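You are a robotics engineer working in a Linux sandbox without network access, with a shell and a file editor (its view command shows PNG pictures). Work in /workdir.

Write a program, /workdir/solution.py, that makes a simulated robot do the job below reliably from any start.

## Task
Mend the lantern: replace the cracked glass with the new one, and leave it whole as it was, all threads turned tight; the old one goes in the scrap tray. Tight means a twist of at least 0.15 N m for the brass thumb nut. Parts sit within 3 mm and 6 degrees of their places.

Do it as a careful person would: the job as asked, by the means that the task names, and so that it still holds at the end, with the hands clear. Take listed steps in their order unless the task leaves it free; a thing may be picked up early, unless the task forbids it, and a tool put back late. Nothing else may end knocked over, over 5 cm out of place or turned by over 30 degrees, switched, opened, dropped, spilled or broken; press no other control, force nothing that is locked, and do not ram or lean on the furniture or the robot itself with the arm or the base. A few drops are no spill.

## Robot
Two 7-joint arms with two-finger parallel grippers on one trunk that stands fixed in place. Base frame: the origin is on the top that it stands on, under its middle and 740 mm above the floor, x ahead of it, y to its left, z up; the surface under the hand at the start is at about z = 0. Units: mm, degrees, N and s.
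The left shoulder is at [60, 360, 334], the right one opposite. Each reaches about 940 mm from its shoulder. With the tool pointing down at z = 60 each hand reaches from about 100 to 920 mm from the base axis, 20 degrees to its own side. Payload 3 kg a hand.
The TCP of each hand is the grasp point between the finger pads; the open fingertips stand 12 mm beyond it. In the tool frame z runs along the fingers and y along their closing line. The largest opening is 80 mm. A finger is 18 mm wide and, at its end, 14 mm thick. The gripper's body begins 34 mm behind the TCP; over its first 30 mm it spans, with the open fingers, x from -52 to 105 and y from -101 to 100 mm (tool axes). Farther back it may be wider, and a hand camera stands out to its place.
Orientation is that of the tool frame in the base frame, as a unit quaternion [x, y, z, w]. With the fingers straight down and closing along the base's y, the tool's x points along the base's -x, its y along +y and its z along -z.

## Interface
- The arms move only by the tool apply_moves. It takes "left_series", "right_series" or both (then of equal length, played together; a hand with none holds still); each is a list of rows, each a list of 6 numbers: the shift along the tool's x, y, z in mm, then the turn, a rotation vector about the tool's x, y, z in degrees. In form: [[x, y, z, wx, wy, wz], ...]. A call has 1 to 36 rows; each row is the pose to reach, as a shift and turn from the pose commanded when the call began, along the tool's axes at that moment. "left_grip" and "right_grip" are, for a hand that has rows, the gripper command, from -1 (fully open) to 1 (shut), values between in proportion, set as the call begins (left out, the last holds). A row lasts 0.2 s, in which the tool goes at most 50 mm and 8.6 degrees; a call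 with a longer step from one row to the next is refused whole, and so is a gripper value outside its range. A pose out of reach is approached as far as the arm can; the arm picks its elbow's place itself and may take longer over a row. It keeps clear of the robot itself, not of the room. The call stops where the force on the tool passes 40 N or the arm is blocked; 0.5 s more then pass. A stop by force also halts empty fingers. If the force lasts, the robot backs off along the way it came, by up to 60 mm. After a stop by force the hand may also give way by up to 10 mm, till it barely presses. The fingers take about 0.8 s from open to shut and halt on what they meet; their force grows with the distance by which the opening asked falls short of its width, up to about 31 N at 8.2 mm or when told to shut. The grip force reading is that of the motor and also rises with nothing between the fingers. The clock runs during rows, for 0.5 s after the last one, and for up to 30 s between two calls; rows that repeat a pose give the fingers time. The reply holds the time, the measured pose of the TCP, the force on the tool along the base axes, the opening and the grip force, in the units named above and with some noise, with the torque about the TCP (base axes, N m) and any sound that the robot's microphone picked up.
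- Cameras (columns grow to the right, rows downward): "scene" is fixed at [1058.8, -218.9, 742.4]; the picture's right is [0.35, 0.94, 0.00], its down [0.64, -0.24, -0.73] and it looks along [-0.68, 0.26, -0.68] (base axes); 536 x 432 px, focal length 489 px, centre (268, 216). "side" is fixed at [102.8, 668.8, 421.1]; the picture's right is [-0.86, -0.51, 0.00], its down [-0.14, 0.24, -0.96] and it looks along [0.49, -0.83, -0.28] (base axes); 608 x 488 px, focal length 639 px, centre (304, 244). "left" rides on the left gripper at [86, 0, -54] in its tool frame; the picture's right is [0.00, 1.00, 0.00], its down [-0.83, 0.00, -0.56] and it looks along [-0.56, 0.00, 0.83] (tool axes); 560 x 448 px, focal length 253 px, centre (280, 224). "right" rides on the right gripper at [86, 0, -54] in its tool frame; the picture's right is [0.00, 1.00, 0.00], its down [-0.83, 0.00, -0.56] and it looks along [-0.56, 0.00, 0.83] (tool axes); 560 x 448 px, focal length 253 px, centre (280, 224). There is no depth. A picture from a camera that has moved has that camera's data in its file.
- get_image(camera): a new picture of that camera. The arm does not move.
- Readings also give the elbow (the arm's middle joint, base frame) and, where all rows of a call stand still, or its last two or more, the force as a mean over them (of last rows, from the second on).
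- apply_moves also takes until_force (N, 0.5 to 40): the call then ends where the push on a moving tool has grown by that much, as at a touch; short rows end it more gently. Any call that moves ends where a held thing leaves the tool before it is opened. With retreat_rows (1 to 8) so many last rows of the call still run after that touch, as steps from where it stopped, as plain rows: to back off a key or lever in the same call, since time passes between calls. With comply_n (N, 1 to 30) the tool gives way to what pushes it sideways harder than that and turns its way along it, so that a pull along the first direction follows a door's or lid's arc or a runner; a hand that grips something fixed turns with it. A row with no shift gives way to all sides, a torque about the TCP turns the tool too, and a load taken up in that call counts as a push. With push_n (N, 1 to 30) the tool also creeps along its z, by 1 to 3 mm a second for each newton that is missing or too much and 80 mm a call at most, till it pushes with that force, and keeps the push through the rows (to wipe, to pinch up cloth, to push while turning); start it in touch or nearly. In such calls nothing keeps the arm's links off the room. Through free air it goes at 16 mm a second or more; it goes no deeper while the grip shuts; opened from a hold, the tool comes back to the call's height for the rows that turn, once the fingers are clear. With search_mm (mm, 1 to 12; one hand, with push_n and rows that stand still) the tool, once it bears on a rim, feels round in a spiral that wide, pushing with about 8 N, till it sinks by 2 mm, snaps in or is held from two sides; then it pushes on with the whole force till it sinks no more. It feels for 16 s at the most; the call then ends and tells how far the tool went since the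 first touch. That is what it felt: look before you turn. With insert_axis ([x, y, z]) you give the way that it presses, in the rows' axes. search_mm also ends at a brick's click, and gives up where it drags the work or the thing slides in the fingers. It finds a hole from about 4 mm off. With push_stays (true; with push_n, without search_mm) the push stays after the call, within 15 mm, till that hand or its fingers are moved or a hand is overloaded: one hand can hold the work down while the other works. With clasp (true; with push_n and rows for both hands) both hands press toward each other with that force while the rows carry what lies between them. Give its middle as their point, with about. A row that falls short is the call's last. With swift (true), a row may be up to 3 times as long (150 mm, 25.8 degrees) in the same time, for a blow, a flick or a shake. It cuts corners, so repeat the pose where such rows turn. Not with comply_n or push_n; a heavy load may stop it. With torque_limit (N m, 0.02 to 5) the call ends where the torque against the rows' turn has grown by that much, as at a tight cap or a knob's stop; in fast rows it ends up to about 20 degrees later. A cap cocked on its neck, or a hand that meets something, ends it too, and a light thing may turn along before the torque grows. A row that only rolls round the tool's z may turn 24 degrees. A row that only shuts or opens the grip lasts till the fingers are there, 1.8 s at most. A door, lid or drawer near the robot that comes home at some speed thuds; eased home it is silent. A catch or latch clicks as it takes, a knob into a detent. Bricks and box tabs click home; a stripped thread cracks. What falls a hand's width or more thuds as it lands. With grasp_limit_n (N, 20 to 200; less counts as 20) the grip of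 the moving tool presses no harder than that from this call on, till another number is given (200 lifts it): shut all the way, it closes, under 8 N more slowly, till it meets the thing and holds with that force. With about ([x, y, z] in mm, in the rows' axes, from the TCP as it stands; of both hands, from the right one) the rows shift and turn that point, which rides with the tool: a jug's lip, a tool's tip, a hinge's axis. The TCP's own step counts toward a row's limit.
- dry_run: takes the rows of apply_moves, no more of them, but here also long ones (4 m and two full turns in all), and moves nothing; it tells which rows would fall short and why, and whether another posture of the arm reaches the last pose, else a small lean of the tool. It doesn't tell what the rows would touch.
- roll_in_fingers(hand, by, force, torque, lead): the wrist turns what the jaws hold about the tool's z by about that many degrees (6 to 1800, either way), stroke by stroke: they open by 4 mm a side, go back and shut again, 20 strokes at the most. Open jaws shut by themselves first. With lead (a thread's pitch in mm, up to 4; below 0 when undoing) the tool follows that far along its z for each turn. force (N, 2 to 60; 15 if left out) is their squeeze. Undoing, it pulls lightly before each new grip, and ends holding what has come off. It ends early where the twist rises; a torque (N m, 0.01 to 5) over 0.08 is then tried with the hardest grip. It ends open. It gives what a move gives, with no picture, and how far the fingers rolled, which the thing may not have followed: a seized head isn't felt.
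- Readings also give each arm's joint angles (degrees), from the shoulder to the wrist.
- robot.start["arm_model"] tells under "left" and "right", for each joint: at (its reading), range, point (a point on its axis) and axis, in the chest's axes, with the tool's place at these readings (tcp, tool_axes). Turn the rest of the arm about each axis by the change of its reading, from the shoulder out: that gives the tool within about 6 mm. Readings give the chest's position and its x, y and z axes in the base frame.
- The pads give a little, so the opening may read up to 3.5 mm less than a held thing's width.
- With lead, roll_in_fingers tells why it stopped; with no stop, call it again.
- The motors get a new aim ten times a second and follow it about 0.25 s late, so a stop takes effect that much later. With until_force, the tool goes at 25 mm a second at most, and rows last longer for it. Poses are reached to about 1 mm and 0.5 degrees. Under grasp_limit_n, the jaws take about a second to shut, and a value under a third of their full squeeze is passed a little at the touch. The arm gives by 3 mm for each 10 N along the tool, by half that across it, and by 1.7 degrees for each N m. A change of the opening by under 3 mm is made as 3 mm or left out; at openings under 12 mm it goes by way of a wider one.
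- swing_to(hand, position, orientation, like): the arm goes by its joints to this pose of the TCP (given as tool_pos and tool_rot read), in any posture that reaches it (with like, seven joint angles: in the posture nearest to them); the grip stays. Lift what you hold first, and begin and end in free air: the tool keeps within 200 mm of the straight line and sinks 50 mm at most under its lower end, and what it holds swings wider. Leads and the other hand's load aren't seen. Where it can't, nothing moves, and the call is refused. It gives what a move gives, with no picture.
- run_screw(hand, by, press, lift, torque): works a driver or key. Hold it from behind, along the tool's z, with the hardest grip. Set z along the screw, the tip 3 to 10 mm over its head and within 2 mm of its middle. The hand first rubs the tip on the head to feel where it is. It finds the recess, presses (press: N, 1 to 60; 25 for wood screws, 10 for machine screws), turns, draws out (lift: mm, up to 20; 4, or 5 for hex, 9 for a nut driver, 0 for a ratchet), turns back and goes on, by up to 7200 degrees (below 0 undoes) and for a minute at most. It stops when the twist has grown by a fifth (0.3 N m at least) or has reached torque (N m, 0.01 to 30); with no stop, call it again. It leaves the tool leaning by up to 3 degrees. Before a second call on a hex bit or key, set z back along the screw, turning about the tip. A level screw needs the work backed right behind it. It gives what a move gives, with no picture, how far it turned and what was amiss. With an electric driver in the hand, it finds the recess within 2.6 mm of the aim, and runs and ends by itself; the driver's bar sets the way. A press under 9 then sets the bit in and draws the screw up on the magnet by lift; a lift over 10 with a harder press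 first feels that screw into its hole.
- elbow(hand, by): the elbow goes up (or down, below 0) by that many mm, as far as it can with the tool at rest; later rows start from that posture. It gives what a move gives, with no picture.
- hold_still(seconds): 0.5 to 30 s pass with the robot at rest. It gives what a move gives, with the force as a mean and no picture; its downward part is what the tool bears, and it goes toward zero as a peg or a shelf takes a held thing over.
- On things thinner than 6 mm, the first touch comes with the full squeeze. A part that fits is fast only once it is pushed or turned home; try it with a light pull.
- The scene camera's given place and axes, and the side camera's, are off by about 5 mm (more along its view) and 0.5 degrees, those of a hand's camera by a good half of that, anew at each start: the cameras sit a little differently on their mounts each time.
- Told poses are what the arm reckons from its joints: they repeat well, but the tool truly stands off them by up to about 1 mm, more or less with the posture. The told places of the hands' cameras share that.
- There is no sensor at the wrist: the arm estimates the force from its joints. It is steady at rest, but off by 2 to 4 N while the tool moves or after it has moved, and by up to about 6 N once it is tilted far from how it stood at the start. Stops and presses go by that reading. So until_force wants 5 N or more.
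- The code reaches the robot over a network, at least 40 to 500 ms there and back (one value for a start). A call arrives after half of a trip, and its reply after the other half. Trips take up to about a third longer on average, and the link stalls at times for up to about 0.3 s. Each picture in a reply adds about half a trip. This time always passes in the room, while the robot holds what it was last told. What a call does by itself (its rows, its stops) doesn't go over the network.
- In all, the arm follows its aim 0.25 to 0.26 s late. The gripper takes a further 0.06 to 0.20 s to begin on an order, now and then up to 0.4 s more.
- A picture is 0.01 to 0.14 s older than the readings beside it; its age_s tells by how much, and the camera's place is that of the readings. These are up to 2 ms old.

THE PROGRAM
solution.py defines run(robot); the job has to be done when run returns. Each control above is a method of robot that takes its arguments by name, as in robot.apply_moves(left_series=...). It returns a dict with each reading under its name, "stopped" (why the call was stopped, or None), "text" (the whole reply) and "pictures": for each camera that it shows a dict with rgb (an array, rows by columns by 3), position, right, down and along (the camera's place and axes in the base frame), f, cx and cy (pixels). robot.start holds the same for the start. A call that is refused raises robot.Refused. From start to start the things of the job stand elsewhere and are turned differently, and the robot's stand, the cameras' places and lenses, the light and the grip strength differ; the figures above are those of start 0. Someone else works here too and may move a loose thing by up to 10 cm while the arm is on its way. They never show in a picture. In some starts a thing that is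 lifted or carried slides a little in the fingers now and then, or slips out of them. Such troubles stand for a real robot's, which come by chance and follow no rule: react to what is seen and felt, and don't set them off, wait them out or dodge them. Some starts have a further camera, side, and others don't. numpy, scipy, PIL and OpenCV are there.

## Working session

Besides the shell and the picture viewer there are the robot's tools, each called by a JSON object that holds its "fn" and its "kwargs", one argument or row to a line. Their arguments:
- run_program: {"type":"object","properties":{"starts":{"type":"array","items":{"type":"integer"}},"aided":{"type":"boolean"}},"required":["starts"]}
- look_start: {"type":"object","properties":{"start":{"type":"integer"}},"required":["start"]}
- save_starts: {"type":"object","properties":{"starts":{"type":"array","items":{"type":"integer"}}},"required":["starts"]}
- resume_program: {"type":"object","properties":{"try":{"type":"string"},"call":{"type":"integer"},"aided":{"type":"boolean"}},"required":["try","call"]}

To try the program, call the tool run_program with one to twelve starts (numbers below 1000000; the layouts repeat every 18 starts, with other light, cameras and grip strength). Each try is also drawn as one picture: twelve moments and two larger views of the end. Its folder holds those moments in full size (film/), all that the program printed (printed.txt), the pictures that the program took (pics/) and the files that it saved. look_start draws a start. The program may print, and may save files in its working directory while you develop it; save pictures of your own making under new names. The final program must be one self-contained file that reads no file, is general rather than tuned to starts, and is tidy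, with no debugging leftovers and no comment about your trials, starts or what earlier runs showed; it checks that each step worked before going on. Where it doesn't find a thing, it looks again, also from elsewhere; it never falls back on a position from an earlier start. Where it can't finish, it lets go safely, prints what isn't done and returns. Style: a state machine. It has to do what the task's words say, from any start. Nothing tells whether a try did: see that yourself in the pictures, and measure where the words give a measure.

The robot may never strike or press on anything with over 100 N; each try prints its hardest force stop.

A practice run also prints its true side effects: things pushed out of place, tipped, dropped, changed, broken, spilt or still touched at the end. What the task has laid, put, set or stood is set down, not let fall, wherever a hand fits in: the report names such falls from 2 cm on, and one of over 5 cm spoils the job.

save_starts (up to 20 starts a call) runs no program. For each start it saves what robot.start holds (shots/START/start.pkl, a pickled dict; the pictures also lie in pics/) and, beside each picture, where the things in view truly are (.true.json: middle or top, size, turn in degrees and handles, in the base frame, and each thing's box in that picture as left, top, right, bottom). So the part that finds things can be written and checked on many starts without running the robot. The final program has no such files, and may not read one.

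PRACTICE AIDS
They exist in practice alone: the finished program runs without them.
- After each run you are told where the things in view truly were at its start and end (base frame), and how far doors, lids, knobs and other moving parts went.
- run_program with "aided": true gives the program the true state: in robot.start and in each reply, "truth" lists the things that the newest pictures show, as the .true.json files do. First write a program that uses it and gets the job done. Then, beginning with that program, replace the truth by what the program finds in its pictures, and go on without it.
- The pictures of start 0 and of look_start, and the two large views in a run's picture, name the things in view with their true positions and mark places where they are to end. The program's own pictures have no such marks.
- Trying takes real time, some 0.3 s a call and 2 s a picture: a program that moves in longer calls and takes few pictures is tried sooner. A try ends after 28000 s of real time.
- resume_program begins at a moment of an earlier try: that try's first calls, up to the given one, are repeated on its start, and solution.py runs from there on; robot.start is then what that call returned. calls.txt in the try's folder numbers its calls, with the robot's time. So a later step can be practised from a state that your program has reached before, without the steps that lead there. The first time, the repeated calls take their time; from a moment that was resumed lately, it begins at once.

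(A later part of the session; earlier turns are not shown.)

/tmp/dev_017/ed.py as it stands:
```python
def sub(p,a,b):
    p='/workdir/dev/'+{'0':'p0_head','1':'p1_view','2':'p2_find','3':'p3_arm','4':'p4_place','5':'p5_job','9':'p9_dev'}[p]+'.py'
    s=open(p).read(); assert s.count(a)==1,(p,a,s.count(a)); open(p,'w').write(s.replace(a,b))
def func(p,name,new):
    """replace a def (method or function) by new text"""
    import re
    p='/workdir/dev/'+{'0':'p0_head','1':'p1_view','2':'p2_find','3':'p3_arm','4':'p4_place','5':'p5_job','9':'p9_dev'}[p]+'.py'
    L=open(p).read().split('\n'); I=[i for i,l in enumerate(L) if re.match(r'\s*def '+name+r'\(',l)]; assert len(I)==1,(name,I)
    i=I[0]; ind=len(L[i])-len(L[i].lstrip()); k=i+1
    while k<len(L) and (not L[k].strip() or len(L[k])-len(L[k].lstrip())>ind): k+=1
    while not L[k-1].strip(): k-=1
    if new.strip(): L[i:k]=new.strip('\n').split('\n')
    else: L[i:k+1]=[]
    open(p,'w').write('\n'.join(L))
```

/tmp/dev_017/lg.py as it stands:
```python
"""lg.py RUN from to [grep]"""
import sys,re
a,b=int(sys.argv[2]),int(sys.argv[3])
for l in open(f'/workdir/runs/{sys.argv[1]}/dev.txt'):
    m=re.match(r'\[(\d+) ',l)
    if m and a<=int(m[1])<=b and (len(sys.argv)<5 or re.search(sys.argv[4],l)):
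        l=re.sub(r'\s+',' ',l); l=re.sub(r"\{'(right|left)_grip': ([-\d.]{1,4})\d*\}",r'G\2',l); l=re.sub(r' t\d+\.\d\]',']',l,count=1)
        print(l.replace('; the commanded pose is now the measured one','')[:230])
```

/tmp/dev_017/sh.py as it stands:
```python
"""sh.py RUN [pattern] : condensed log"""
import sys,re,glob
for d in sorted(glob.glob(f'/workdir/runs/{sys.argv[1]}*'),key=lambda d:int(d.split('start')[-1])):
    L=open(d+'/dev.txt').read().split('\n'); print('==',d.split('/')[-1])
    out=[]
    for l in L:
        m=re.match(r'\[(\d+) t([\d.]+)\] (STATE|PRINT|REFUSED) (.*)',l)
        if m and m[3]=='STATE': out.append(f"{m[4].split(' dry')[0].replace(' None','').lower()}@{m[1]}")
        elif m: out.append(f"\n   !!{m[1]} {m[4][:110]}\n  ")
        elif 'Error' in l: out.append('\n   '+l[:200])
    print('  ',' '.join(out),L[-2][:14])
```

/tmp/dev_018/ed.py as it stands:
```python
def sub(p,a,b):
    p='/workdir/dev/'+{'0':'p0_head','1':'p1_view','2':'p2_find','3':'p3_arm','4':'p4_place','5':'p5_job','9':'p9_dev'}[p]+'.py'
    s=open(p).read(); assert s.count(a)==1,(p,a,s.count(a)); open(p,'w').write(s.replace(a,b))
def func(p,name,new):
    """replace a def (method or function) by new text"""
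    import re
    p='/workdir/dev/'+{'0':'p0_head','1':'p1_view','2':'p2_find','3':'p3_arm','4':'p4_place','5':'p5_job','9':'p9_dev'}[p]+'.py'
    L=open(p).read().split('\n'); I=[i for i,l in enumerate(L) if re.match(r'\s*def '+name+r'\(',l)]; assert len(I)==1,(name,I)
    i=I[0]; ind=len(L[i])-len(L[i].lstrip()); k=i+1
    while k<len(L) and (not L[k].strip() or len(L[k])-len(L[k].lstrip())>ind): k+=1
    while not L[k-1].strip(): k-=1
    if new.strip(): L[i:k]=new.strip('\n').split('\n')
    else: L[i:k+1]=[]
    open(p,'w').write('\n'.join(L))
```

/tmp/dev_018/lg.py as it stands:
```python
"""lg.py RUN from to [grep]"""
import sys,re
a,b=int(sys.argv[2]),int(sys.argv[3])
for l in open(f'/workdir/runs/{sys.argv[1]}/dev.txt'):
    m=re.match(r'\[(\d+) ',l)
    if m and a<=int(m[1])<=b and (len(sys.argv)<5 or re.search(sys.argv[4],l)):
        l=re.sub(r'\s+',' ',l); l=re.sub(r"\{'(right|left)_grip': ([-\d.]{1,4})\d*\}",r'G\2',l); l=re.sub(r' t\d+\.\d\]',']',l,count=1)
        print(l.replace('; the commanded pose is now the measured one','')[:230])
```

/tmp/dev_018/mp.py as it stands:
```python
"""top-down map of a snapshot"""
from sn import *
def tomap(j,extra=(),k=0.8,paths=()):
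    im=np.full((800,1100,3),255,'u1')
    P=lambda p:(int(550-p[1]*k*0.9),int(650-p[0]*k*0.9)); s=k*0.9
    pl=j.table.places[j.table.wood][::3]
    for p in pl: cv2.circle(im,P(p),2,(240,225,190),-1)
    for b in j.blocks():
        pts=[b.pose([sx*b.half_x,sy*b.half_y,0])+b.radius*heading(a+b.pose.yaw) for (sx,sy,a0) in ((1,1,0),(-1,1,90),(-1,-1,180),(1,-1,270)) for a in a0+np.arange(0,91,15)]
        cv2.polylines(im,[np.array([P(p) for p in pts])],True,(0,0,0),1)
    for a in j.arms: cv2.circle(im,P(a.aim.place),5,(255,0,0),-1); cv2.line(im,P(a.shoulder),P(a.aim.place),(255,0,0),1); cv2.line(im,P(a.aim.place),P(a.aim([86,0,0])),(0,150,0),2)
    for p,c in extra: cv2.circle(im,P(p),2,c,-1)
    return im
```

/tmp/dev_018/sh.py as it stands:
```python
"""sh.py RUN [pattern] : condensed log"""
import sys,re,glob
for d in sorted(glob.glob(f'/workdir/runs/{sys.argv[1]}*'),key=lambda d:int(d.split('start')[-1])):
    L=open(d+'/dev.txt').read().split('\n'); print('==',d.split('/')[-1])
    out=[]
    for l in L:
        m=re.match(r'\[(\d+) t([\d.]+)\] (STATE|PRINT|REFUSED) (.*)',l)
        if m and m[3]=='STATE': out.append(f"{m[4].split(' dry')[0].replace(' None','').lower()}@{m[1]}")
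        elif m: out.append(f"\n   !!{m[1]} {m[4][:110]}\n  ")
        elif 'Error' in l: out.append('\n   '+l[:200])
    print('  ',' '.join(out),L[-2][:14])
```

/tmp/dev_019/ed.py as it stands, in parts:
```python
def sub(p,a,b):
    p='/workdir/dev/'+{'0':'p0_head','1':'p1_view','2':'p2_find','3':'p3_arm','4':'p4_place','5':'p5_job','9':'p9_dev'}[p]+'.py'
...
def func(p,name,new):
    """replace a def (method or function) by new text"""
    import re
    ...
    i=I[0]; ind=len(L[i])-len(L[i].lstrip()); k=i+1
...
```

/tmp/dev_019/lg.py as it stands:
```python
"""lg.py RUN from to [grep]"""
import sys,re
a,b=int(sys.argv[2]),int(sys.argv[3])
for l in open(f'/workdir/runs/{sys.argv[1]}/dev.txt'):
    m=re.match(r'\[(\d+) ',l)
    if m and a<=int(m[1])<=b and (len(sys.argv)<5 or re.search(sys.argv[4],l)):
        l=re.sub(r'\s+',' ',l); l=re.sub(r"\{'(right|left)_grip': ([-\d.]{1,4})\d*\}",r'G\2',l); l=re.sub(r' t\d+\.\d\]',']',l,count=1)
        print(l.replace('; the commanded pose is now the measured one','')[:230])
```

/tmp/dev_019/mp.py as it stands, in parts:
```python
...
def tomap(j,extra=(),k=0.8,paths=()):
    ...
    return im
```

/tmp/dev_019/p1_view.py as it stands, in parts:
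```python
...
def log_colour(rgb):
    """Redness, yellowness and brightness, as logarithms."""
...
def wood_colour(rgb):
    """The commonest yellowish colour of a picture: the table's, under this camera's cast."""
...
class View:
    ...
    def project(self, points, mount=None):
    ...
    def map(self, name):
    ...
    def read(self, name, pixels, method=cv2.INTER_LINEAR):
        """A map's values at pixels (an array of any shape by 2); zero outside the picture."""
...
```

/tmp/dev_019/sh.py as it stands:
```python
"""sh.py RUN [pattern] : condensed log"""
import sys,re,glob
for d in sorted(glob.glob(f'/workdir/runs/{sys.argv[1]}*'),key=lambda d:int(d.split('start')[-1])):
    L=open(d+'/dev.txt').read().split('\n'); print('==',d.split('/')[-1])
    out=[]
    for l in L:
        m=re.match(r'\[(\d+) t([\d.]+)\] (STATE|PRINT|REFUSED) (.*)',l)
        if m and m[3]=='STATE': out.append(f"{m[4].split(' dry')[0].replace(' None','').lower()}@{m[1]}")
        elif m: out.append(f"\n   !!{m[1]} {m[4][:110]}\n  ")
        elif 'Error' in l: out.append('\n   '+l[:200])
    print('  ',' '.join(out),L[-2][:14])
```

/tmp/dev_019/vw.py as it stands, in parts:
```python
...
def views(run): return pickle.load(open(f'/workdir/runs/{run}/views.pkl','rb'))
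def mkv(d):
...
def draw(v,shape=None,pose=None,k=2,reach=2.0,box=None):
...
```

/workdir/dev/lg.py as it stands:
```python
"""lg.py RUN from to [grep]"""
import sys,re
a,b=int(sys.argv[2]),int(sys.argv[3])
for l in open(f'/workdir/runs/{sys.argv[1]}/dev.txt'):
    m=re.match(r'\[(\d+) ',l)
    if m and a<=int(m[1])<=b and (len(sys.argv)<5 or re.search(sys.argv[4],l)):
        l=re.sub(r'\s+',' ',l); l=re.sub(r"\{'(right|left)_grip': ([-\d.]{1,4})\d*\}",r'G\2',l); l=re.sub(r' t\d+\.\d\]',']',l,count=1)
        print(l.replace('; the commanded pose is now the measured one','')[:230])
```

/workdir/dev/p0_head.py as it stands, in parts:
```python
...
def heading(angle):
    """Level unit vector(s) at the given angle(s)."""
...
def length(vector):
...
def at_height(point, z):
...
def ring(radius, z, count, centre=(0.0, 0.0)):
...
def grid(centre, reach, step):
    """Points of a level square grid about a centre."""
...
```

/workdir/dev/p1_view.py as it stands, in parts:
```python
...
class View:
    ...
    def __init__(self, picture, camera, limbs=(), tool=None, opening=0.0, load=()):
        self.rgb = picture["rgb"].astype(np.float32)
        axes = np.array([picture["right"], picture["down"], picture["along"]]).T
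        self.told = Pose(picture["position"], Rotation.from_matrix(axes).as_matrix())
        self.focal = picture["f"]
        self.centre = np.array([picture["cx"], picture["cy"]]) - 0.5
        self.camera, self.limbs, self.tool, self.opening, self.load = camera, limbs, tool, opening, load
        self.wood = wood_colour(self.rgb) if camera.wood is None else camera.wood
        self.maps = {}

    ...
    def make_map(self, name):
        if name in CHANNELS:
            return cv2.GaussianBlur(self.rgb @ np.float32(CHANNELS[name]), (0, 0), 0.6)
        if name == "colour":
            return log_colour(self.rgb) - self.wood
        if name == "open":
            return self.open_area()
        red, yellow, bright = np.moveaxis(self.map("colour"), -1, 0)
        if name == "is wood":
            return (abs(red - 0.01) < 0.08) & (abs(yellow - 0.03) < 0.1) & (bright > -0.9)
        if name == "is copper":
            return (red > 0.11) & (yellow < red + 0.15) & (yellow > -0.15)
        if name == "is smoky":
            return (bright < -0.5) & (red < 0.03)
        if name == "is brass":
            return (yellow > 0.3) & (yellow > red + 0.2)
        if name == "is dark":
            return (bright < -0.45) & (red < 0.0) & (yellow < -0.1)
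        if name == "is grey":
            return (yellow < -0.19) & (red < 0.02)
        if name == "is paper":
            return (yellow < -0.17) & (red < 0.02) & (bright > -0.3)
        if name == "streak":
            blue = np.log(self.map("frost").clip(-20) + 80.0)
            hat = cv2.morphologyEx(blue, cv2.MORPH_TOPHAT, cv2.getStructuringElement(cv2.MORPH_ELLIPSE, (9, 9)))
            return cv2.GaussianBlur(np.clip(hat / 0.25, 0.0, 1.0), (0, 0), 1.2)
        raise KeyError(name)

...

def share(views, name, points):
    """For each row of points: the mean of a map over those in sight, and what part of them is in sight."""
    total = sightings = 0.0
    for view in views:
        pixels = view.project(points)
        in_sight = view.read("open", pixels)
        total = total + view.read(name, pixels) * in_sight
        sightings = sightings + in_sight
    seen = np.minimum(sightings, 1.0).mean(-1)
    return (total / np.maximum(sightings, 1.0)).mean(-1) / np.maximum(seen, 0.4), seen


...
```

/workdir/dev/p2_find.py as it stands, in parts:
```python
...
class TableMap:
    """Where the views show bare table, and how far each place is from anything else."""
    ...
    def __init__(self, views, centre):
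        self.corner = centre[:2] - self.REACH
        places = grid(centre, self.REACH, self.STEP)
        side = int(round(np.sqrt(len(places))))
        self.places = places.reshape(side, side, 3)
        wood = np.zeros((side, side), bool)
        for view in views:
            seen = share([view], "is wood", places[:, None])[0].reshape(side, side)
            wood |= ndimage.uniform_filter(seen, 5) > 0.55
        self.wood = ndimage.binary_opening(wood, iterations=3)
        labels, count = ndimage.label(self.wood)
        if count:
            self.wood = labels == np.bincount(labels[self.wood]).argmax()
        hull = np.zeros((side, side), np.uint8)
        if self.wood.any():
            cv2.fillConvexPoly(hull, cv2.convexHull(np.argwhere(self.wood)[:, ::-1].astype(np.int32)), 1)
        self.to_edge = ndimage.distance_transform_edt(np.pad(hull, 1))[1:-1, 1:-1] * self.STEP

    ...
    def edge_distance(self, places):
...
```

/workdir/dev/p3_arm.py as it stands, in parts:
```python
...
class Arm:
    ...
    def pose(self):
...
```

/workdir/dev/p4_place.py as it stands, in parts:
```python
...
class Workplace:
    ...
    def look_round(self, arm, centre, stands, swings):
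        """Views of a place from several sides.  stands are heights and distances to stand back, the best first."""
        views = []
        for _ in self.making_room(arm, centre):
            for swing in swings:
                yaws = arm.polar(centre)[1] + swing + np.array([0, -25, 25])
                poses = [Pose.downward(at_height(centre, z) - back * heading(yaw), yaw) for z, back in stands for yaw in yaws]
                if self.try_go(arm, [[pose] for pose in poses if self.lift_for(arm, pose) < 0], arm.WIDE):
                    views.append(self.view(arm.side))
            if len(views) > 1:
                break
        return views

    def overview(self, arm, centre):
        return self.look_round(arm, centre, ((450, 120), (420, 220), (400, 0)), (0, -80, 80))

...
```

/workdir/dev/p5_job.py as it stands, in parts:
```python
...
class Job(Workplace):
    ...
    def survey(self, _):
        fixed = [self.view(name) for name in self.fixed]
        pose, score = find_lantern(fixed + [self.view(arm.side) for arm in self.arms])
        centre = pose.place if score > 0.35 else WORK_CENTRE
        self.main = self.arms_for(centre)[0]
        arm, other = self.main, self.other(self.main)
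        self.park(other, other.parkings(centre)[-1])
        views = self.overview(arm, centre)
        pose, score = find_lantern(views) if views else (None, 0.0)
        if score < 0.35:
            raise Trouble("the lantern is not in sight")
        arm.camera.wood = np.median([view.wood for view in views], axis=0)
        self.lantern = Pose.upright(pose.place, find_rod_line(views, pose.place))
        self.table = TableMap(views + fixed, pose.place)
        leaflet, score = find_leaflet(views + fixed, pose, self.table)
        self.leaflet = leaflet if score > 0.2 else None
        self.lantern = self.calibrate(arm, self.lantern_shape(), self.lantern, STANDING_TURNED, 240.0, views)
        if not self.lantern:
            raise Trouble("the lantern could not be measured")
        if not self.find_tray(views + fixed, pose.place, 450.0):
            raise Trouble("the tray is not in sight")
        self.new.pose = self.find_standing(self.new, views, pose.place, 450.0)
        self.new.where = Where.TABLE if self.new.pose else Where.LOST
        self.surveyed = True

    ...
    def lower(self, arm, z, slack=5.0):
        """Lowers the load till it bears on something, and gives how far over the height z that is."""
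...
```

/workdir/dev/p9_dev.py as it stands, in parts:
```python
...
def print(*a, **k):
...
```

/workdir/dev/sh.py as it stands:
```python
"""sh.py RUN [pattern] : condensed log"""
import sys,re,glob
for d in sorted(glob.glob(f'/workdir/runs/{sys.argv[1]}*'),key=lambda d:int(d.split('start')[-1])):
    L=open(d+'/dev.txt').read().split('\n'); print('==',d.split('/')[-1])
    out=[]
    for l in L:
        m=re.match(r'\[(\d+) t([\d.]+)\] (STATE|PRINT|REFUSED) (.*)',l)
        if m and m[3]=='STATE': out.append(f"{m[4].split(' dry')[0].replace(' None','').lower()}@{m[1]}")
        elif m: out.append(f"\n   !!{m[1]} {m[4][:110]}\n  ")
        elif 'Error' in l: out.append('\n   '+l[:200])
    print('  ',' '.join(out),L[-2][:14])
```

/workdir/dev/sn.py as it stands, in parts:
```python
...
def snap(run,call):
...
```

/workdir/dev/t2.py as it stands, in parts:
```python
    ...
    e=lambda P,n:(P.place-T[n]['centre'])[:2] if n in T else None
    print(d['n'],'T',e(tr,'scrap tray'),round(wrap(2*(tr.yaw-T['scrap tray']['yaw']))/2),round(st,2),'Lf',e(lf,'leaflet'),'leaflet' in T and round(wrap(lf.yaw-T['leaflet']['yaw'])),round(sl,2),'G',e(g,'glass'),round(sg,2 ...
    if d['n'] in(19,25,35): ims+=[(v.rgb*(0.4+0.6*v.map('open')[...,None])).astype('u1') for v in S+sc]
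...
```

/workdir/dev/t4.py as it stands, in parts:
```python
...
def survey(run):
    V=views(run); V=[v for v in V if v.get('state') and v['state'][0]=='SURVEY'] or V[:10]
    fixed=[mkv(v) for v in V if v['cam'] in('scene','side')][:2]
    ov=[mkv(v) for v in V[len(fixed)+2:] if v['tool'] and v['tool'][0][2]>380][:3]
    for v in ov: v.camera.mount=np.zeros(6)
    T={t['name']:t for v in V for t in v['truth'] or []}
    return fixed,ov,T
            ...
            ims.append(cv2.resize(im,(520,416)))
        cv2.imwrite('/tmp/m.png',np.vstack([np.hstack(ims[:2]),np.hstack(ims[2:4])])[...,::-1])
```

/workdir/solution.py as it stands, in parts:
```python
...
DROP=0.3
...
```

```bash
cd /workdir; python3 - <<'EOF'
s=open('/workdir/dev/sh.py').read()
s=s.replace("""out.append(f"{m[4].split(' dry')[0].replace(' None','').lower()}@{m[1]}")""","""out.append(f"{m[4].split(' dry')[0].replace(' None','').lower().replace('cracked glass','old').replace('new glass','new').replace('put_aside','aside').replace('pick_up','pick').replace(' ',':')}@{m[1]}")""")
s=s.replace("m[4][:110]","re.sub(r'  +',' ',m[4].replace('INJECTED DROP','INJ').replace('the ',''))[:70]").replace("""f"\\n   !!{m[1]} ""","""f"\\n !{m[1]} """).replace("""[:70]}\\n  \"""","""[:70]} |\"""")
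open('/workdir/dev/sh.py','w').write(s)
EOF
python3 dev/sh.py 023 | grep -v "finds no way.*|$" | cut -c1-420 | grep -v "left fingers | $" | awk '/start10/{s=1} /start12/{s=0} !s || /noted|INJ/'
```

```text
== 023_start6
   survey@0 unscrew:nut@24 aside:nut@151 
 !155 INJ nut [420.7, 4.9, 221.0] | 
 !156 PUT_ASIDE: nut left fingers | search:nut@158 
 !167 noted nut LANTERN [420.5 5.3 142.7] tilt 0 axis 0 thumb nut [498.0, -7 | unscrew:nut@167 
 !184 UNSCREW: lantern turns along with nut | unscrew:nut@186 aside:nut@212 unscrew:nut@221 aside:nut@348 
 !352 INJ nut [524.8, 29.7, 201.1] | 
 !353 PUT_ASIDE: nut left fingers | search:nut@355 
 !364 noted nut ASTRAY [524.3 31.6 136.6] tilt 0 axis 0 thumb nut [524.0, 31 | pick:nut@364 
 !364 PICK_UP: right arm finds no way | search:nut@365 
 !374 noted nut ASTRAY [524.3 31.4 136.6] tilt 0 axis 0 thumb nut [524.0, 31 | pick:nut@374 
 !374 PICK_UP: right arm finds no way | search:nut@375 
 !384 noted nut ASTRAY [524.4 31.7 136.3] tilt 0 axis 0 thumb nut [524.0, 31 | pick:nut@384 
 !384 PICK_UP: left arm finds no way | search:nut@385 
 !394 noted nut ASTRAY [524.3 31.6 136.1] tilt 0 axis 0 thumb nut [524.0, 31 | pick:nut@394 aside:nut@407 pick:roof@416 
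 !424 PICK_UP: roof has moved | pick:roof@426 aside:roof@440 pick:old@449 scrap:old@463 
 !467 INJ cracked glass [560.7, -88.5, 175.5] | 
 !468 SCRAP: cracked glass left fingers | search:old@470 
 !488 noted cracked glass ASTRAY [ 432.8 -138.7 27.5] tilt 91 axis 163 glass | pick:old@488 scrap:old@496 
 !496 SCRAP: right arm finds no way | scrap:old@497 
 !497 SCRAP: right arm finds no way | scrap:old@498 
 !498 SCRAP: right arm finds no way | scrap:old@499 
 !499 SCRAP: right arm finds no way | scrap:old@500 
 !500 SCRAP: right arm finds no way | scrap:old@501 
 !501 SCRAP: right arm finds no way | scrap:old@502 
 !508 Not done: cracked glass is not in its place; new glass is not in its p | [508 t768.8] P
== 023_start7
   survey@0 unscrew:nut@137 aside:nut@257 unscrew:nut@267 aside:nut@430 pick:roof@456 aside:roof@470 pick:old@479 aside:old@495 pick:old@504 scrap:old@527 pick:new@537 seat_glass:new@554 pick:roof@667 seat_roof:roof@677 
 !679 SEAT_ROOF: roof left fingers | search:roof@681 
 !699 noted roof TABLE [160.3 50.5 1.5] tilt 0 axis 0 tern roof [160.0, 51.0 | pick:roof@699 seat_roof:roof@713 pick:nut@735 set_nut:nut@747 tighten:nut@763 
 !763 The lantern is mended, and cracked glass is in tray. | [763 t713.7] P
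== 023_start9
   survey@0 unscrew:nut@24 aside:nut@152 unscrew:nut@161 aside:nut@289 pick:roof@298 aside:roof@312 pick:old@321 scrap:old@335 pick:new@345 seat_glass:new@359 pick:roof@370 seat_roof:roof@384 
 !390 INJ roof [461.0, -107.2, 226.8] | 
 !391 SEAT_ROOF: roof left fingers | search:roof@393 
 !402 noted roof LANTERN [ 461.6 -107.2 129.6] tilt 0 axis 151 tern roof [46 | pick:nut@402 set_nut:nut@416 tighten:nut@433 
 !433 The lantern is mended, and cracked glass is in tray. | [433 t639.0] P
 !425 INJ roof [287.9, 59.5, 141.7] | 
 !446 noted roof TABLE [290.8 52.2 1.5] tilt 0 axis 0 tern roof [291.0, 52.0 | pick:roof@446 seat_roof:roof@457 
 !461 INJ roof [291.4, 51.7, 140.9] | 
 !482 noted roof TABLE [285.6 51. 1.5] tilt 0 axis 0 tern roof [286.0, 51.0, | pick:roof@482 seat_roof:roof@496 
 !502 INJ roof [500.4, 8.4, 228.9] | 
== 023_start12
   survey@0 unscrew:nut@24 aside:nut@186 unscrew:nut@195 aside:nut@321 
 !330 PUT_ASIDE: nut does not stand where it should | search:nut@332 
 !350 noted nut TABLE [526.2 95.1 6. ] tilt 0 axis 0 thumb nut [960.0, -287. | pick:roof@350 aside:roof@362 pick:old@371 scrap:old@385 pick:new@398 seat_glass:new@410 pick:roof@419 seat_roof:roof@433 pick:nut@448 set_nut:nut@462 tighten:nut@474 
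 !474 The lantern is mended, and cracked glass is in tray. | [474 t697.0] P
== 023_start14
   survey@0 unscrew:nut@24 aside:nut@188 unscrew:nut@197 aside:nut@356 
 !360 INJ nut [427.4, -54.3, 219.6] | 
 !361 PUT_ASIDE: nut left fingers | search:nut@363 
 !372 noted nut ASTRAY [427.2 -53.9 136.8] tilt 0 axis 0 thumb nut [428.0, - | pick:nut@372 
 !372 PICK_UP: right arm finds no way | search:nut@373 
 !382 noted nut ASTRAY [427.1 -54.1 137. ] tilt 0 axis 0 thumb nut [428.0, - | pick:nut@382 
 !382 PICK_UP: right arm finds no way | search:nut@383 
 !392 noted nut ASTRAY [427. -54. 137.3] tilt 0 axis 0 thumb nut [428.0, -55 | pick:nut@392 
 !392 PICK_UP: left arm finds no way | search:nut@393 
 !402 noted nut ASTRAY [427.2 -54. 136.9] tilt 0 axis 0 thumb nut [428.0, -5 | pick:nut@402 
 !402 PICK_UP: right arm finds no way | search:nut@403 
 !412 noted nut ASTRAY [427.4 -54. 136.6] tilt 0 axis 0 thumb nut [428.0, -5 | pick:nut@412 
 !412 PICK_UP: right arm finds no way | search:nut@413 
 !422 noted nut ASTRAY [427.2 -54.1 137. ] tilt 0 axis 0 thumb nut [428.0, - | pick:nut@422 
 !422 PICK_UP: left arm finds no way | search:nut@423 
 !432 noted nut ASTRAY [427.2 -54. 136.7] tilt 0 axis 0 thumb nut [428.0, -5 | pick:nut@432 
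 !432 PICK_UP: right arm finds no way | search:nut@433 
 !442 noted nut ASTRAY [427.1 -54.3 137.4] tilt 0 axis 0 thumb nut [428.0, - | pick:nut@442 
 !443 Not done: cracked glass is not in its place; new glass is not in its p | [443 t589.1] P
== 023_start15
   survey@0 unscrew:nut@24 aside:nut@151 unscrew:nut@161 aside:nut@282 pick:roof@291 aside:roof@303 pick:old@312 scrap:old@326 pick:new@336 seat_glass:new@348 
 !352 INJ new glass [497.3, -54.4, 214.7] | 
 !353 SEAT_GLASS: new glass left fingers | search:new@355 
 !373 noted new glass ASTRAY [528.4 19.1 28.3] tilt 90 axis -121 glass [527. | pick:new@373 aside:new@384 
 !401 INJ new glass [418.7, 147.7, 115.6] | 
 !402 PUT_ASIDE: new glass left fingers | search:new@404 
 !422 noted new glass ASTRAY [416.6 129.2 27.6] tilt 90 axis -55 glass [417. | pick:new@422 aside:new@442 
 !451 PUT_ASIDE: new glass does not stand where it should | search:new@452 
 !479 noted new glass TABLE [458.4 47.7 55. ] tilt 0 axis 0 glass [458.0, 48 | pick:new@479 seat_glass:new@492 pick:roof@503 seat_roof:roof@515 pick:nut@531 set_nut:nut@543 tighten:nut@561 
 !561 The lantern is mended, and cracked glass is in tray. | [561 t776.1] P
== 023_start16
   survey@0 unscrew:nut@24 aside:nut@155 unscrew:nut@164 aside:nut@292 pick:roof@301 aside:roof@314 pick:old@323 scrap:old@336 
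 !340 INJ cracked glass [489.0, -61.4, 281.3] | 
 !341 SCRAP: cracked glass left fingers | search:old@343 
 !370 noted cracked glass ASTRAY [496.1 -81.5 103.6] tilt 28 axis -47 glass  | pick:old@370 scrap:old@382 pick:new@392 seat_glass:new@404 pick:roof@414 seat_roof:roof@427 
 !432 INJ roof [471.7, -13.2, 221.2] | 
 !433 SEAT_ROOF: roof left fingers | search:roof@435 
 !444 noted roof ASTRAY [581.6 47.1 47.5] tilt 138 axis 121 tern roof [572.0 | pick:roof@444 aside:roof@456 
 !464 PUT_ASIDE: right arm did not get there: out of reach | pick:roof@466 seat_roof:roof@483 pick:nut@499 set_nut:nut@512 tighten:nut@527 
 !527 The lantern is mended, and cracked glass is in tray. | [527 t806.3] P
== 023_start17
   survey@0 unscrew:nut@24 aside:nut@179 unscrew:nut@188 aside:nut@312 pick:roof@321 aside:roof@335 pick:old@344 scrap:old@358 pick:new@368 seat_glass:new@382 pick:roof@393 seat_roof:roof@407 pick:nut@421 set_nut:nut@435 tighten:nut@453 
 !453 The lantern is mended, and cracked glass is in tray. | [453 t591.3] P
```

```bash
cd /workdir; python3 dev/lg.py 023_start12 316 350 | cut -c1-230 | sed -E 's/stopped in row ([0-9]+).*changed.*/STOP\1/'
```

```text
[316] r 4 G1.0 [424.6 -72.3 151.2] y-187.9 tilt0.2 F[-1.2, 0.8, 0.6] Tz-0.01 w24.2 g31.1 
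[317] r 4 G0.19 [424.5 -72.9 151.1] y-258.4 tilt0.2 F[-1.9, -0.9, 0.3] Tz-0.05 w32.4 g0.1 
[318] r 4 G1.0 [424.7 -72.8 151.3] y-188.0 tilt0.2 F[-2.5, 0.1, -1.0] Tz0.11 w22.6 g31.3 
[319] r 2 [425.2 -73. 153. ] y-188.3 tilt0.2 F[-1.6, -0.3, -2.3] Tz0.03 w22.6 g31.0 
[320] r 4 {'until_force': 12.0} [424.8 -73.1 169.8] y-188.3 tilt0.2 F[-1.5, -0.4, -3.2] Tz-0.11 w22.6 g30.7 
[321] fit NUT [50] [424.3 -73.2 156.4] y-188.3 t0.3 d[-0.1 -0.3 0.9] s1.00 ok thumb nut [424.0, -73.0, 162.0] y-167.0 t0 | thumb nut [526.0, 95.0, 6.0] y-84.0 t0 
[321] STATE PUT_ASIDE nut dry 9 real 921 cpu 8 
[323] r 27 [610.8 94.3 37.6] y-245.3 tilt0.3 F[-1.3, -2.2, -2.1] Tz-0.12 w22.6 g31.3 
[324] fit NUT [51] [610.1 94.6 23.5] y-245.3 t0.2 d[-0.4 -0. -0.7] s0.98 ok thumb nut [610.0, 94.0, 30.0] y136.0 t0 | thumb nut [526.0, 95.0, 6.0] y-84.0 t0 
[325] r 2 [611.3 94.5 37.1] y-245.3 tilt0.3 F[-1.2, -2.5, -0.2] Tz0.09 w22.6 g30.9 
[326] r 5 {'until_force': 7.0} [611.2 94.5 23.7] y-245.3 tilt0.3 F[-1.4, -0.7, 1.3] Tz0.06 w22.6 g30.8 
[327] r 14 {'until_force': 6.0} [611.8 94.9 13.8] y-245.3 tilt0.3 F[-1.1, 0.8, 1.4] Tz0.06 w22.6 g30.9 STOP13
[328] r 1 G-0.0 [611.6 94.1 13.7] y-245.3 tilt0.3 F[-1.2, 0.6, 1.5] Tz0.23 w43.7 g0.0 ['heard: thud'] 
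[329] r 6 [611. 94.5 70.6] y-245.3 tilt0.3 F[-0.3, -1.3, -1.9] Tz-0.13 w43.7 g0.0 ['heard: thud, thud, thud'] 
[330] fit NUT [52] [612. 94.8 0. ] y-245.3 t0.0 d[ 0.9 -0.4 0. ] s0.00 BAD thumb nut [952.0, -275.0, -725.0] y119.0 t91 | thumb nut [526.0, 95.0, 6.0] y-84.0 t0 
[330] guesses nut [52] ['[509. 101. 6.] t0 s0.29', '[523.3 114.8 6. ] t0 s0.28', '[540.2 84. 6. ] t0 s0.21'] thumb nut [952.0, -275.0, -725.0] y119.0 t91 | thumb nut [526.0, 95.0, 6.0] y-84.0 t0 
[330] fit NUT [52] [512.7 102.6 0. ] y0.0 t0.0 d[3.7 1.6 0. ] s0.23 BAD thumb nut [952.0, -275.0, -725.0] y119.0 t91 | thumb nut [526.0, 95.0, 6.0] y-84.0 t0 
[330] fit NUT [52] [531. 110.7 0. ] y0.0 t0.0 d[ 7.8 -4.1 0. ] s0.20 BAD thumb nut [952.0, -275.0, -725.0] y119.0 t91 | thumb nut [526.0, 95.0, 6.0] y-84.0 t0 
[330] fit NUT [52] [535.8 88.2 0. ] y0.0 t0.0 d[-4.4 4.2 0. ] s0.00 BAD thumb nut [952.0, -275.0, -725.0] y119.0 t91 | thumb nut [526.0, 95.0, 6.0] y-84.0 t0 
[330] PRINT PUT_ASIDE: the nut does not stand where it should 
[331] r 1 G-0.3 [610.9 94.6 70.3] y-245.3 tilt0.3 F[-0.4, -1.4, -1.9] Tz-0.13 w53.4 g0.1 
[332] r 3 {'until_force': 15.0} [611.3 95.1 80.8] y-245.3 tilt0.4 F[-1.0, -1.1, -0.9] Tz-0.09 w53.4 g0.1 
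[332] STATE SEARCH nut dry 10 real 959 cpu 10 
[334] r 22 G-1.0 [518.2 18.7 450.2] y39.6 tilt0.2 F[-0.3, -1.5, -0.8] Tz-0.06 w79.6 g0.1 
[337] r 14 G-1.0 [519.2 173.2 450. ] y-40.5 tilt0.3 F[-1.5, -3.1, -1.1] Tz-0.15 w79.6 g0.2 
[340] r 24 G-1.0 [670.5 -9. 449.8] y-240.3 tilt0.2 F[-2.3, -1.2, -0.3] Tz-0.37 w79.6 g0.1 
[341] guesses nut [53, 54, 55] ['[524.8 91.8 23.7] t70 s0.71', '[ 420.9 -168.7 19.3] t48 s0.25', '[ 406.7 -161.5 16.8] t52 s0.23'] thumb nut [960.0, -287.0, -728.0] y121.0 t90 | thumb nut [526.0, 95.0, 6.0] y-84.0 t0 
[343] r 17 G-1.0 [524.4 92.1 156.4] y-245.6 tilt0.3 F[-0.3, -1.3, -1.3] Tz-0.1 w79.6 g0.0 
[346] r 12 G-1.0 [524.8 92.3 156.3] y44.4 tilt0.2 F[-1.7, -0.5, 0.3] Tz-0.03 w79.6 g0.1 
[349] r 12 G-1.0 [525.4 92.2 156.9] y-25.8 tilt0.2 F[-0.7, -0.7, -1.0] Tz-0.04 w79.6 g0.1 
[350] guesses nut [56, 57, 58] ['[521.4 91.3 22.9] t76 s0.75', '[523.3 105.7 20.5] t26 s0.22'] thumb nut [960.0, -287.0, -728.0] y121.0 t90 | thumb nut [526.0, 95.0, 6.0] y-84.0 t0 
[350] guesses nut [56, 57, 58] [] thumb nut [960.0, -287.0, -728.0] y121.0 t90 | thumb nut [526.0, 95.0, 6.0] y-84.0 t0 
[350] best_fit 0 of 3 
[350] fit NUT [56, 57, 58] [526.2 95.1 0.1] y0.0 t0.0 d[ 1.4 3.3 -17.6] s0.88 ok thumb nut [960.0, -287.0, -728.0] y121.0 t90 | thumb nut [526.0, 95.0, 6.0] y-84.0 t0 
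[350] PRINT noted nut TABLE [526.2 95.1 6. ] tilt 0 axis 0 thumb nut [960.0, -287.0, -728.0] y121.0 t90 | thumb nut [526.0, 95.0, 6.0] y-84.0 t0 
[350] STATE PICK_UP roof dry 16 real 994 cpu 12 
```

```bash
cd /workdir/dev; cat > /tmp/a.py <<'EOF'
import sys; sys.path.insert(0,'/workdir/dev')
from mp import *
from t4 import survey
j=snap('023_start12',321); fixed,ov,T=survey('023_start12'); V=views('023_start12')
m=tomap(j,[((611,94),(255,0,0))])[50:700,200:900]; 
ims=[cv2.resize(m,(448,416))]+[cv2.resize(draw(v,k=1),(520,416)) for v in [mkv(V[52])]]
r2=[cv2.resize(np.dstack([v.rgb[...,0]*(1-.5*v.map('is wood')),v.rgb[...,1],v.rgb[...,2]]).astype('u1'),(484,387)) for v in (fixed[0],ov[0])]
cv2.imwrite('/tmp/m.png',np.vstack([np.hstack(ims),np.hstack(r2)])[...,::-1]); print(j.table.edge_distance([611,94]))
EOF
python3 /tmp/a.py
```

```text
316.9384798348096
```

View /tmp/m.png

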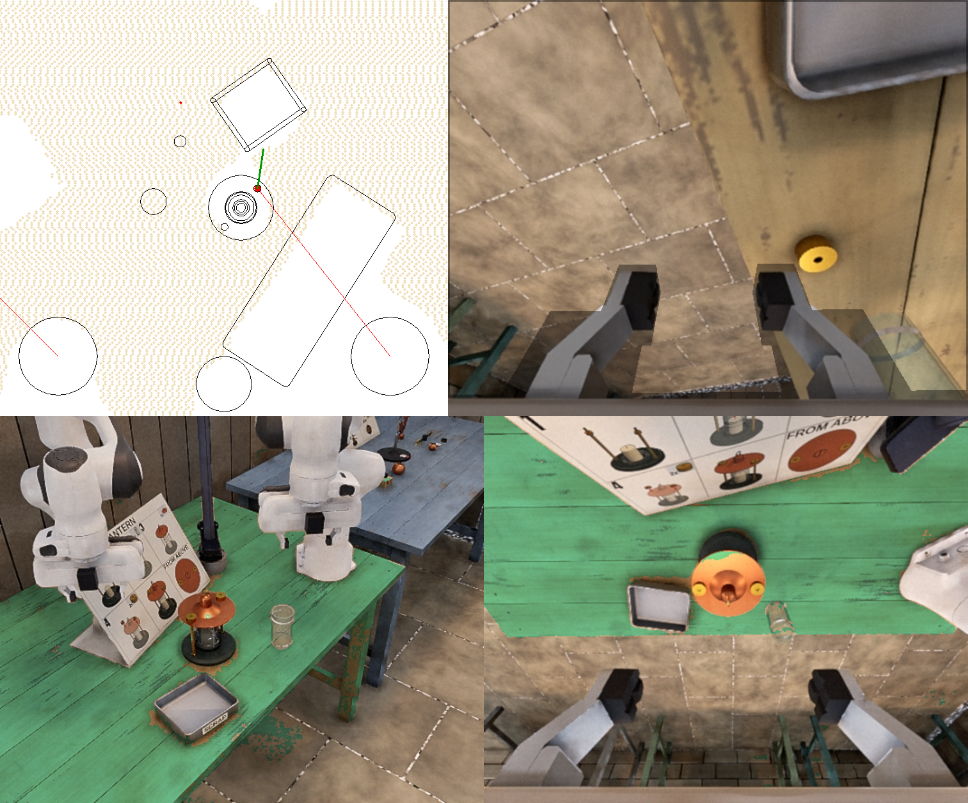

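```bash
cd /workdir/dev; cat > /tmp/a.py <<'EOF'
import sys; sys.path.insert(0,'/workdir/dev')
from t4 import *
rows=[]
for run in sorted(glob.glob('/workdir/runs/019*')+glob.glob('/workdir/runs/023*')):
    run=run.split('/')[-1]; fixed,ov,T=survey(run); L=at_height(T['lantern roof']['centre'],0)
    V=views(run); L=at_height([t for v in V[:8] for t in v['truth'] or [] if t['name']=='lantern roof'][0]['centre'],0)
    out=[]
    for v in fixed+ov:
        P=np.concatenate([ring(r,0,40,L) for r in (95,110,125,140)]); px=v.project(P); ok=v.read('open',px)>.99
        c=log_colour(v.rgb)[px[ok,1].astype(int),px[ok,0].astype(int)]
        c=c[(c[:,1]>.15)&(c[:,0]<.3)]
        w=wood_colour(v.rgb); d=w-np.median(c,0) if len(c)>5 else w*np.nan
        out.append('%5.2f %5.2f'%tuple(d[:2]))
    print(run[2:].ljust(10),' | '.join(out))
EOF
python3 /tmp/a.py
```

```text
9_start0   -0.01 -0.02 | -0.00 -0.00 | -0.02 -0.01 | -0.01 -0.01 | -0.01 -0.01
9_start1   -0.01 -0.02 | -0.01 -0.01 | -0.02 -0.02 | -0.01 -0.02 | -0.02 -0.02
9_start11  -0.01 -0.01 | -0.01 -0.01 | -0.02 -0.01 | -0.01 -0.01 | -0.01 -0.01
9_start13  -0.01 -0.01 | -0.01 -0.02 | -0.02 -0.02 | -0.02 -0.02 | -0.01 -0.01
9_start2   -0.04 -0.04 | -0.02 -0.03 | -0.03 -0.03 | -0.02 -0.02 | -0.03 -0.03
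9_start3   -0.01 -0.01 | -0.01 -0.01 | -0.01 -0.02 | -0.02 -0.02 | -0.01 -0.02
9_start4   -0.01 -0.02 | -0.01 -0.02 | -0.02 -0.02 | -0.02 -0.02 | -0.02 -0.02
9_start5   -0.00 -0.01 |  0.00 -0.01 | -0.01 -0.01 | -0.00 -0.00 | -0.01 -0.01
9_start7    0.00  0.01 | -0.02 -0.01 | -0.02 -0.02 | -0.03 -0.03
9_start8   -0.01 -0.01 | -0.01 -0.01 | -0.01 -0.01 | -0.01 -0.01 | -0.01 -0.01
3_start10  -0.01 -0.02 | -0.01 -0.01 | -0.01 -0.02 | -0.01 -0.02 | -0.01 -0.01
3_start12  -0.02 -0.02 | -0.02 -0.02 | -0.01 -0.00 | -0.00 -0.01 | -0.04 -0.16
3_start14  -0.02 -0.02 | -0.02 -0.02 | -0.01 -0.01 | -0.01 -0.00 | -0.01 -0.01
3_start15  -0.02 -0.02 | -0.01 -0.00 | -0.02 -0.02 | -0.02 -0.02 | -0.01 -0.01
3_start16  -0.01 -0.02 | -0.01 -0.02 | -0.02 -0.03 | -0.01 -0.01 | -0.01 -0.02
3_start17  -0.01 -0.01 | -0.02 -0.02 | -0.02 -0.02 | -0.01 -0.01 | -0.01 -0.01
3_start6   -0.01 -0.01 | -0.02 -0.02 | -0.01 -0.01 | -0.01 -0.02 | -0.01 -0.01
3_start7    0.00  0.01 | -0.02 -0.01 | -0.02 -0.02 | -0.03 -0.03
3_start9   -0.02 -0.02 | -0.01 -0.02 | -0.01 -0.01 | -0.01 -0.02 | -0.01 -0.01
```

```bash
cd /workdir/dev; cat > /tmp/e.py <<'EOF'
import sys; sys.path.insert(0,'/workdir/dev')
from ed import *
func('1','wood_colour','''
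def wood_colour(colours):
    """The commonest yellowish one of some colours: the table's, under a camera's cast."""
    counts, reds, yellows = np.histogram2d(colours[:, 0], colours[:, 1], (40, 30), ((-0.1, 0.3), (0.2, 0.5)))
    i, j = np.unravel_index(ndimage.gaussian_filter(counts, 1.5).argmax(), counts.shape)
    near = length(colours[:, :2] - [reds[i], yellows[j]]) < 0.04
    return np.median(colours[near], axis=0) if near.any() else np.array([0.13, 0.3, 5.0])
''')
sub('1',"        self.wood = wood_colour(self.rgb) if camera.wood is None else camera.wood\n","")
sub('1','''            return log_colour(self.rgb) - self.wood
''','''            colours = log_colour(self.rgb)
            return colours - (wood_colour(colours.reshape(-1, 3)) if self.camera.wood is None else self.camera.wood)
''')
sub('1','''def share(views, name, points):''','''def learn_wood(views, place):
    """Takes the table's colour from round a place on it, in views of one camera.  Farther off, the floor may pass for it."""
    colours = []
    for view in views:
        pixels = view.project(grid(place, 160.0, 5.0))
        columns, rows = pixels[view.read("open", pixels) > 0.99].astype(int).T
        colours.append(log_colour(view.rgb)[rows, columns])
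        view.maps = {}
    if sum(map(len, colours)) > 500:
        views[0].camera.wood = wood_colour(np.concatenate(colours))


def share(views, name, points):''')
sub('4','''            if len(views) > 1:
                break
        return views
''','''            if len(views) > 1:
                break
        if arm.camera.wood is None:
            learn_wood(views, centre)
        return views
''')
sub('5',"        arm.camera.wood = np.median([view.wood for view in views], axis=0)\n","        for one_camera in [views] + [[view] for view in fixed]:\n            learn_wood(one_camera, pose.place)\n")
sub('2','''        wood = np.zeros((side, side), bool)
        for view in views:
            seen = share([view], "is wood", places[:, None])[0].reshape(side, side)
            wood |= ndimage.uniform_filter(seen, 5) > 0.55
        self.wood = ndimage.binary_opening(wood, iterations=3)
''','''        votes = sum(ndimage.uniform_filter(share([view], "is wood", places[:, None])[0].reshape(side, side), 5) > 0.55
                    for view in views)
        self.wood = ndimage.binary_opening(votes >= min(2, len(views)), iterations=3)
''')
EOF
python3 /tmp/e.py; sed -i 's/    for v in ov: v.camera.mount=np.zeros(6)/    for v in ov: v.camera=ov[0].camera; v.camera.mount=np.zeros(6)/; s/T={t\[.name.\]:t for v in V for t in v\[.truth.\] or \[\]}/T={t["name"]:t for v in V[::-1] for t in v["truth"] or []}/' t4.py
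cat > /tmp/a.py <<'EOF'
import sys; sys.path.insert(0,'/workdir/dev')
from t4 import *
ims=[]
for run in sorted(glob.glob('/workdir/runs/019*')+glob.glob('/workdir/runs/023*'))[1:]:
    run=run.split('/')[-1]; fixed,ov,T=survey(run); L=at_height(T['lantern roof']['centre'],0)
    for g in [ov]+[[v] for v in fixed]: learn_wood(g,L)
    t=TableMap(ov+fixed[:1],L); im=np.dstack([(t.to_edge>0)*120+t.wood*135]*3).astype('u1')
    for n,c in(('lantern roof',(0,0,255)),('scrap tray',(255,0,0)),('glass',(0,200,0))):
        p=(np.array(T[n]['centre'][:2])-t.corner)/5; cv2.circle(im,(int(p[1]),int(p[0])),4,c,-1)
    im=np.ascontiguousarray(im[::-1,::-1]); d=heading(T['lantern roof']['yaw']-90*np.sign(T['lantern roof']['yaw'])*(1 if L[1]<200 else 1))
    e=[int(np.argmax(t.edge_distance(L+k*heading(T['lantern roof']['yaw'])+np.arange(400)[:,None]*heading(45 if L[1]<200 else 135))<=0)) for k in(-200,0,200)]
    cv2.putText(im,f"{run[8:]} {e}",(2,14),0,.45,(0,255,255)); ims.append(cv2.resize(im,(200,200)))
cv2.imwrite('/tmp/m.png',np.vstack([np.hstack(ims[i:i+6]) for i in (0,6,12)]))
EOF
python3 /tmp/a.py
```

```text
(no output)
```

View /tmp/m.png

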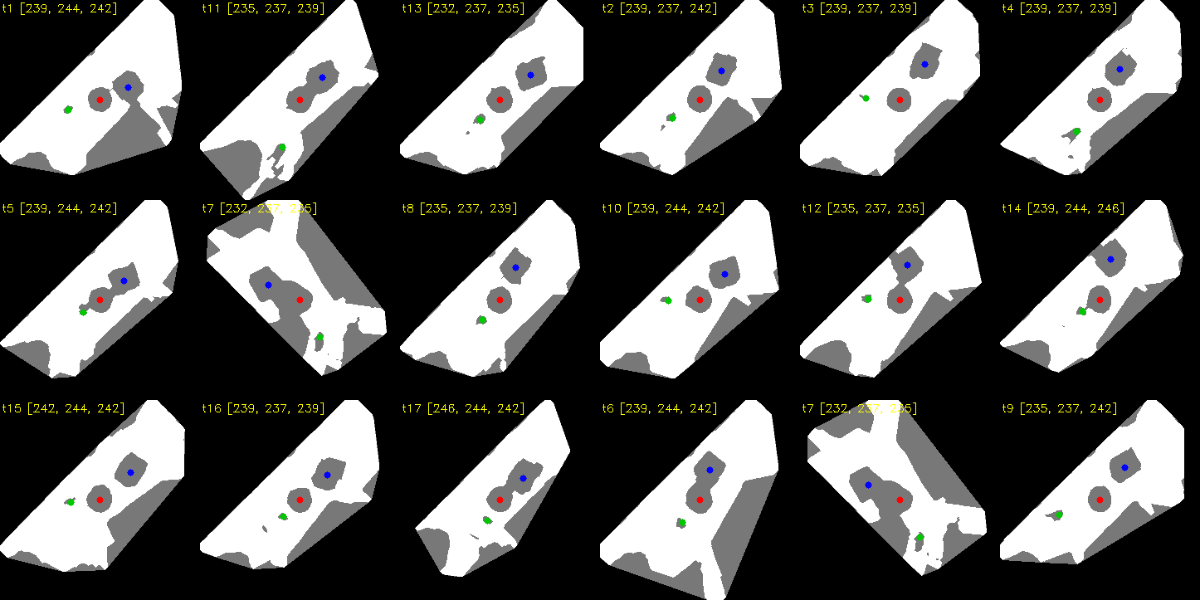

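```bash
cd /workdir/dev; cat > /tmp/a.py <<'EOF'
import sys; sys.path.insert(0,'/workdir/dev')
from t4 import *
for run in sorted(glob.glob('/workdir/runs/019*')+glob.glob('/workdir/runs/023*')):
    run=run.split('/')[-1]; fixed,ov,T=survey(run); L=at_height(T['lantern roof']['centre'],0); learn_wood(ov,L); out=[]
    for d in views(run):
        if d['state'] and d['state'][0]=='PUT_ASIDE' and len(d['load']) and d['cam']=='right':
            v=mkv(d); v.camera.wood=ov[0].camera.wood; r={'nut':12.6,'roof':71}.get(d['state'][1],28)
            if d['tool'][0][2]>145 or (r<20 and d['tool'][0][2]>60): continue
            c=at_height(d['tool'][0],0)
            s,seen=share([v],'is wood',np.concatenate([ring(r+k,0,24,c) for k in(8,14,20)])[None]); out.append(f"{d['state'][1][0]} {s[0]*max(seen[0],.4)/max(seen[0],.01):.2f}/{seen[0]:.2f}")
    print(run[2:],*out,sep='  ')
EOF
python3 /tmp/a.py
```

```text
9_start0  n 0.85/0.76  n 1.00/0.76  r 0.74/0.43  r 0.92/0.43
9_start1  n 1.00/0.76  n 0.67/0.74  r 0.95/0.44
9_start11  n 1.00/0.77  n 1.00/0.74  r 0.71/0.42
9_start13  n 0.99/0.75  n 0.93/0.71  r 0.96/0.42
9_start2  n 1.00/0.73  n 0.94/0.72  r 0.93/0.42  n 0.71/0.99
9_start3  n 0.93/0.78  n 0.80/0.78  r 0.89/0.43
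9_start4  n 1.00/0.72  n 1.00/0.71  r 0.87/0.42
9_start5  n 1.00/0.73  n 0.94/0.76  r 1.00/0.42
9_start7
9_start8  n 0.92/0.75  n 1.00/0.74  r 0.96/0.42
3_start10  n 0.96/0.76  n 1.00/0.73  r 0.83/0.44  n 0.96/0.62  n 1.00/0.62
3_start12  n 1.00/0.75  n 0.43/0.72  r 0.97/0.42
3_start14  n 1.00/0.76
3_start15  n 0.97/0.75  n 1.00/0.76  r 0.70/0.42  n 1.00/0.03
3_start16  n 0.90/0.76  n 0.91/0.72  r 0.99/0.42  r 0.96/0.71
3_start17  n 0.81/0.75  n 1.00/0.76  r 0.95/0.42
3_start6  n 0.54/0.73  n 0.78/0.97  r 0.97/0.41
3_start7  n 0.93/0.69  n 0.80/0.73  r 0.61/0.38  c 1.00/0.61
3_start9  n 0.38/0.72  n 0.97/0.76  r 0.87/0.42
```

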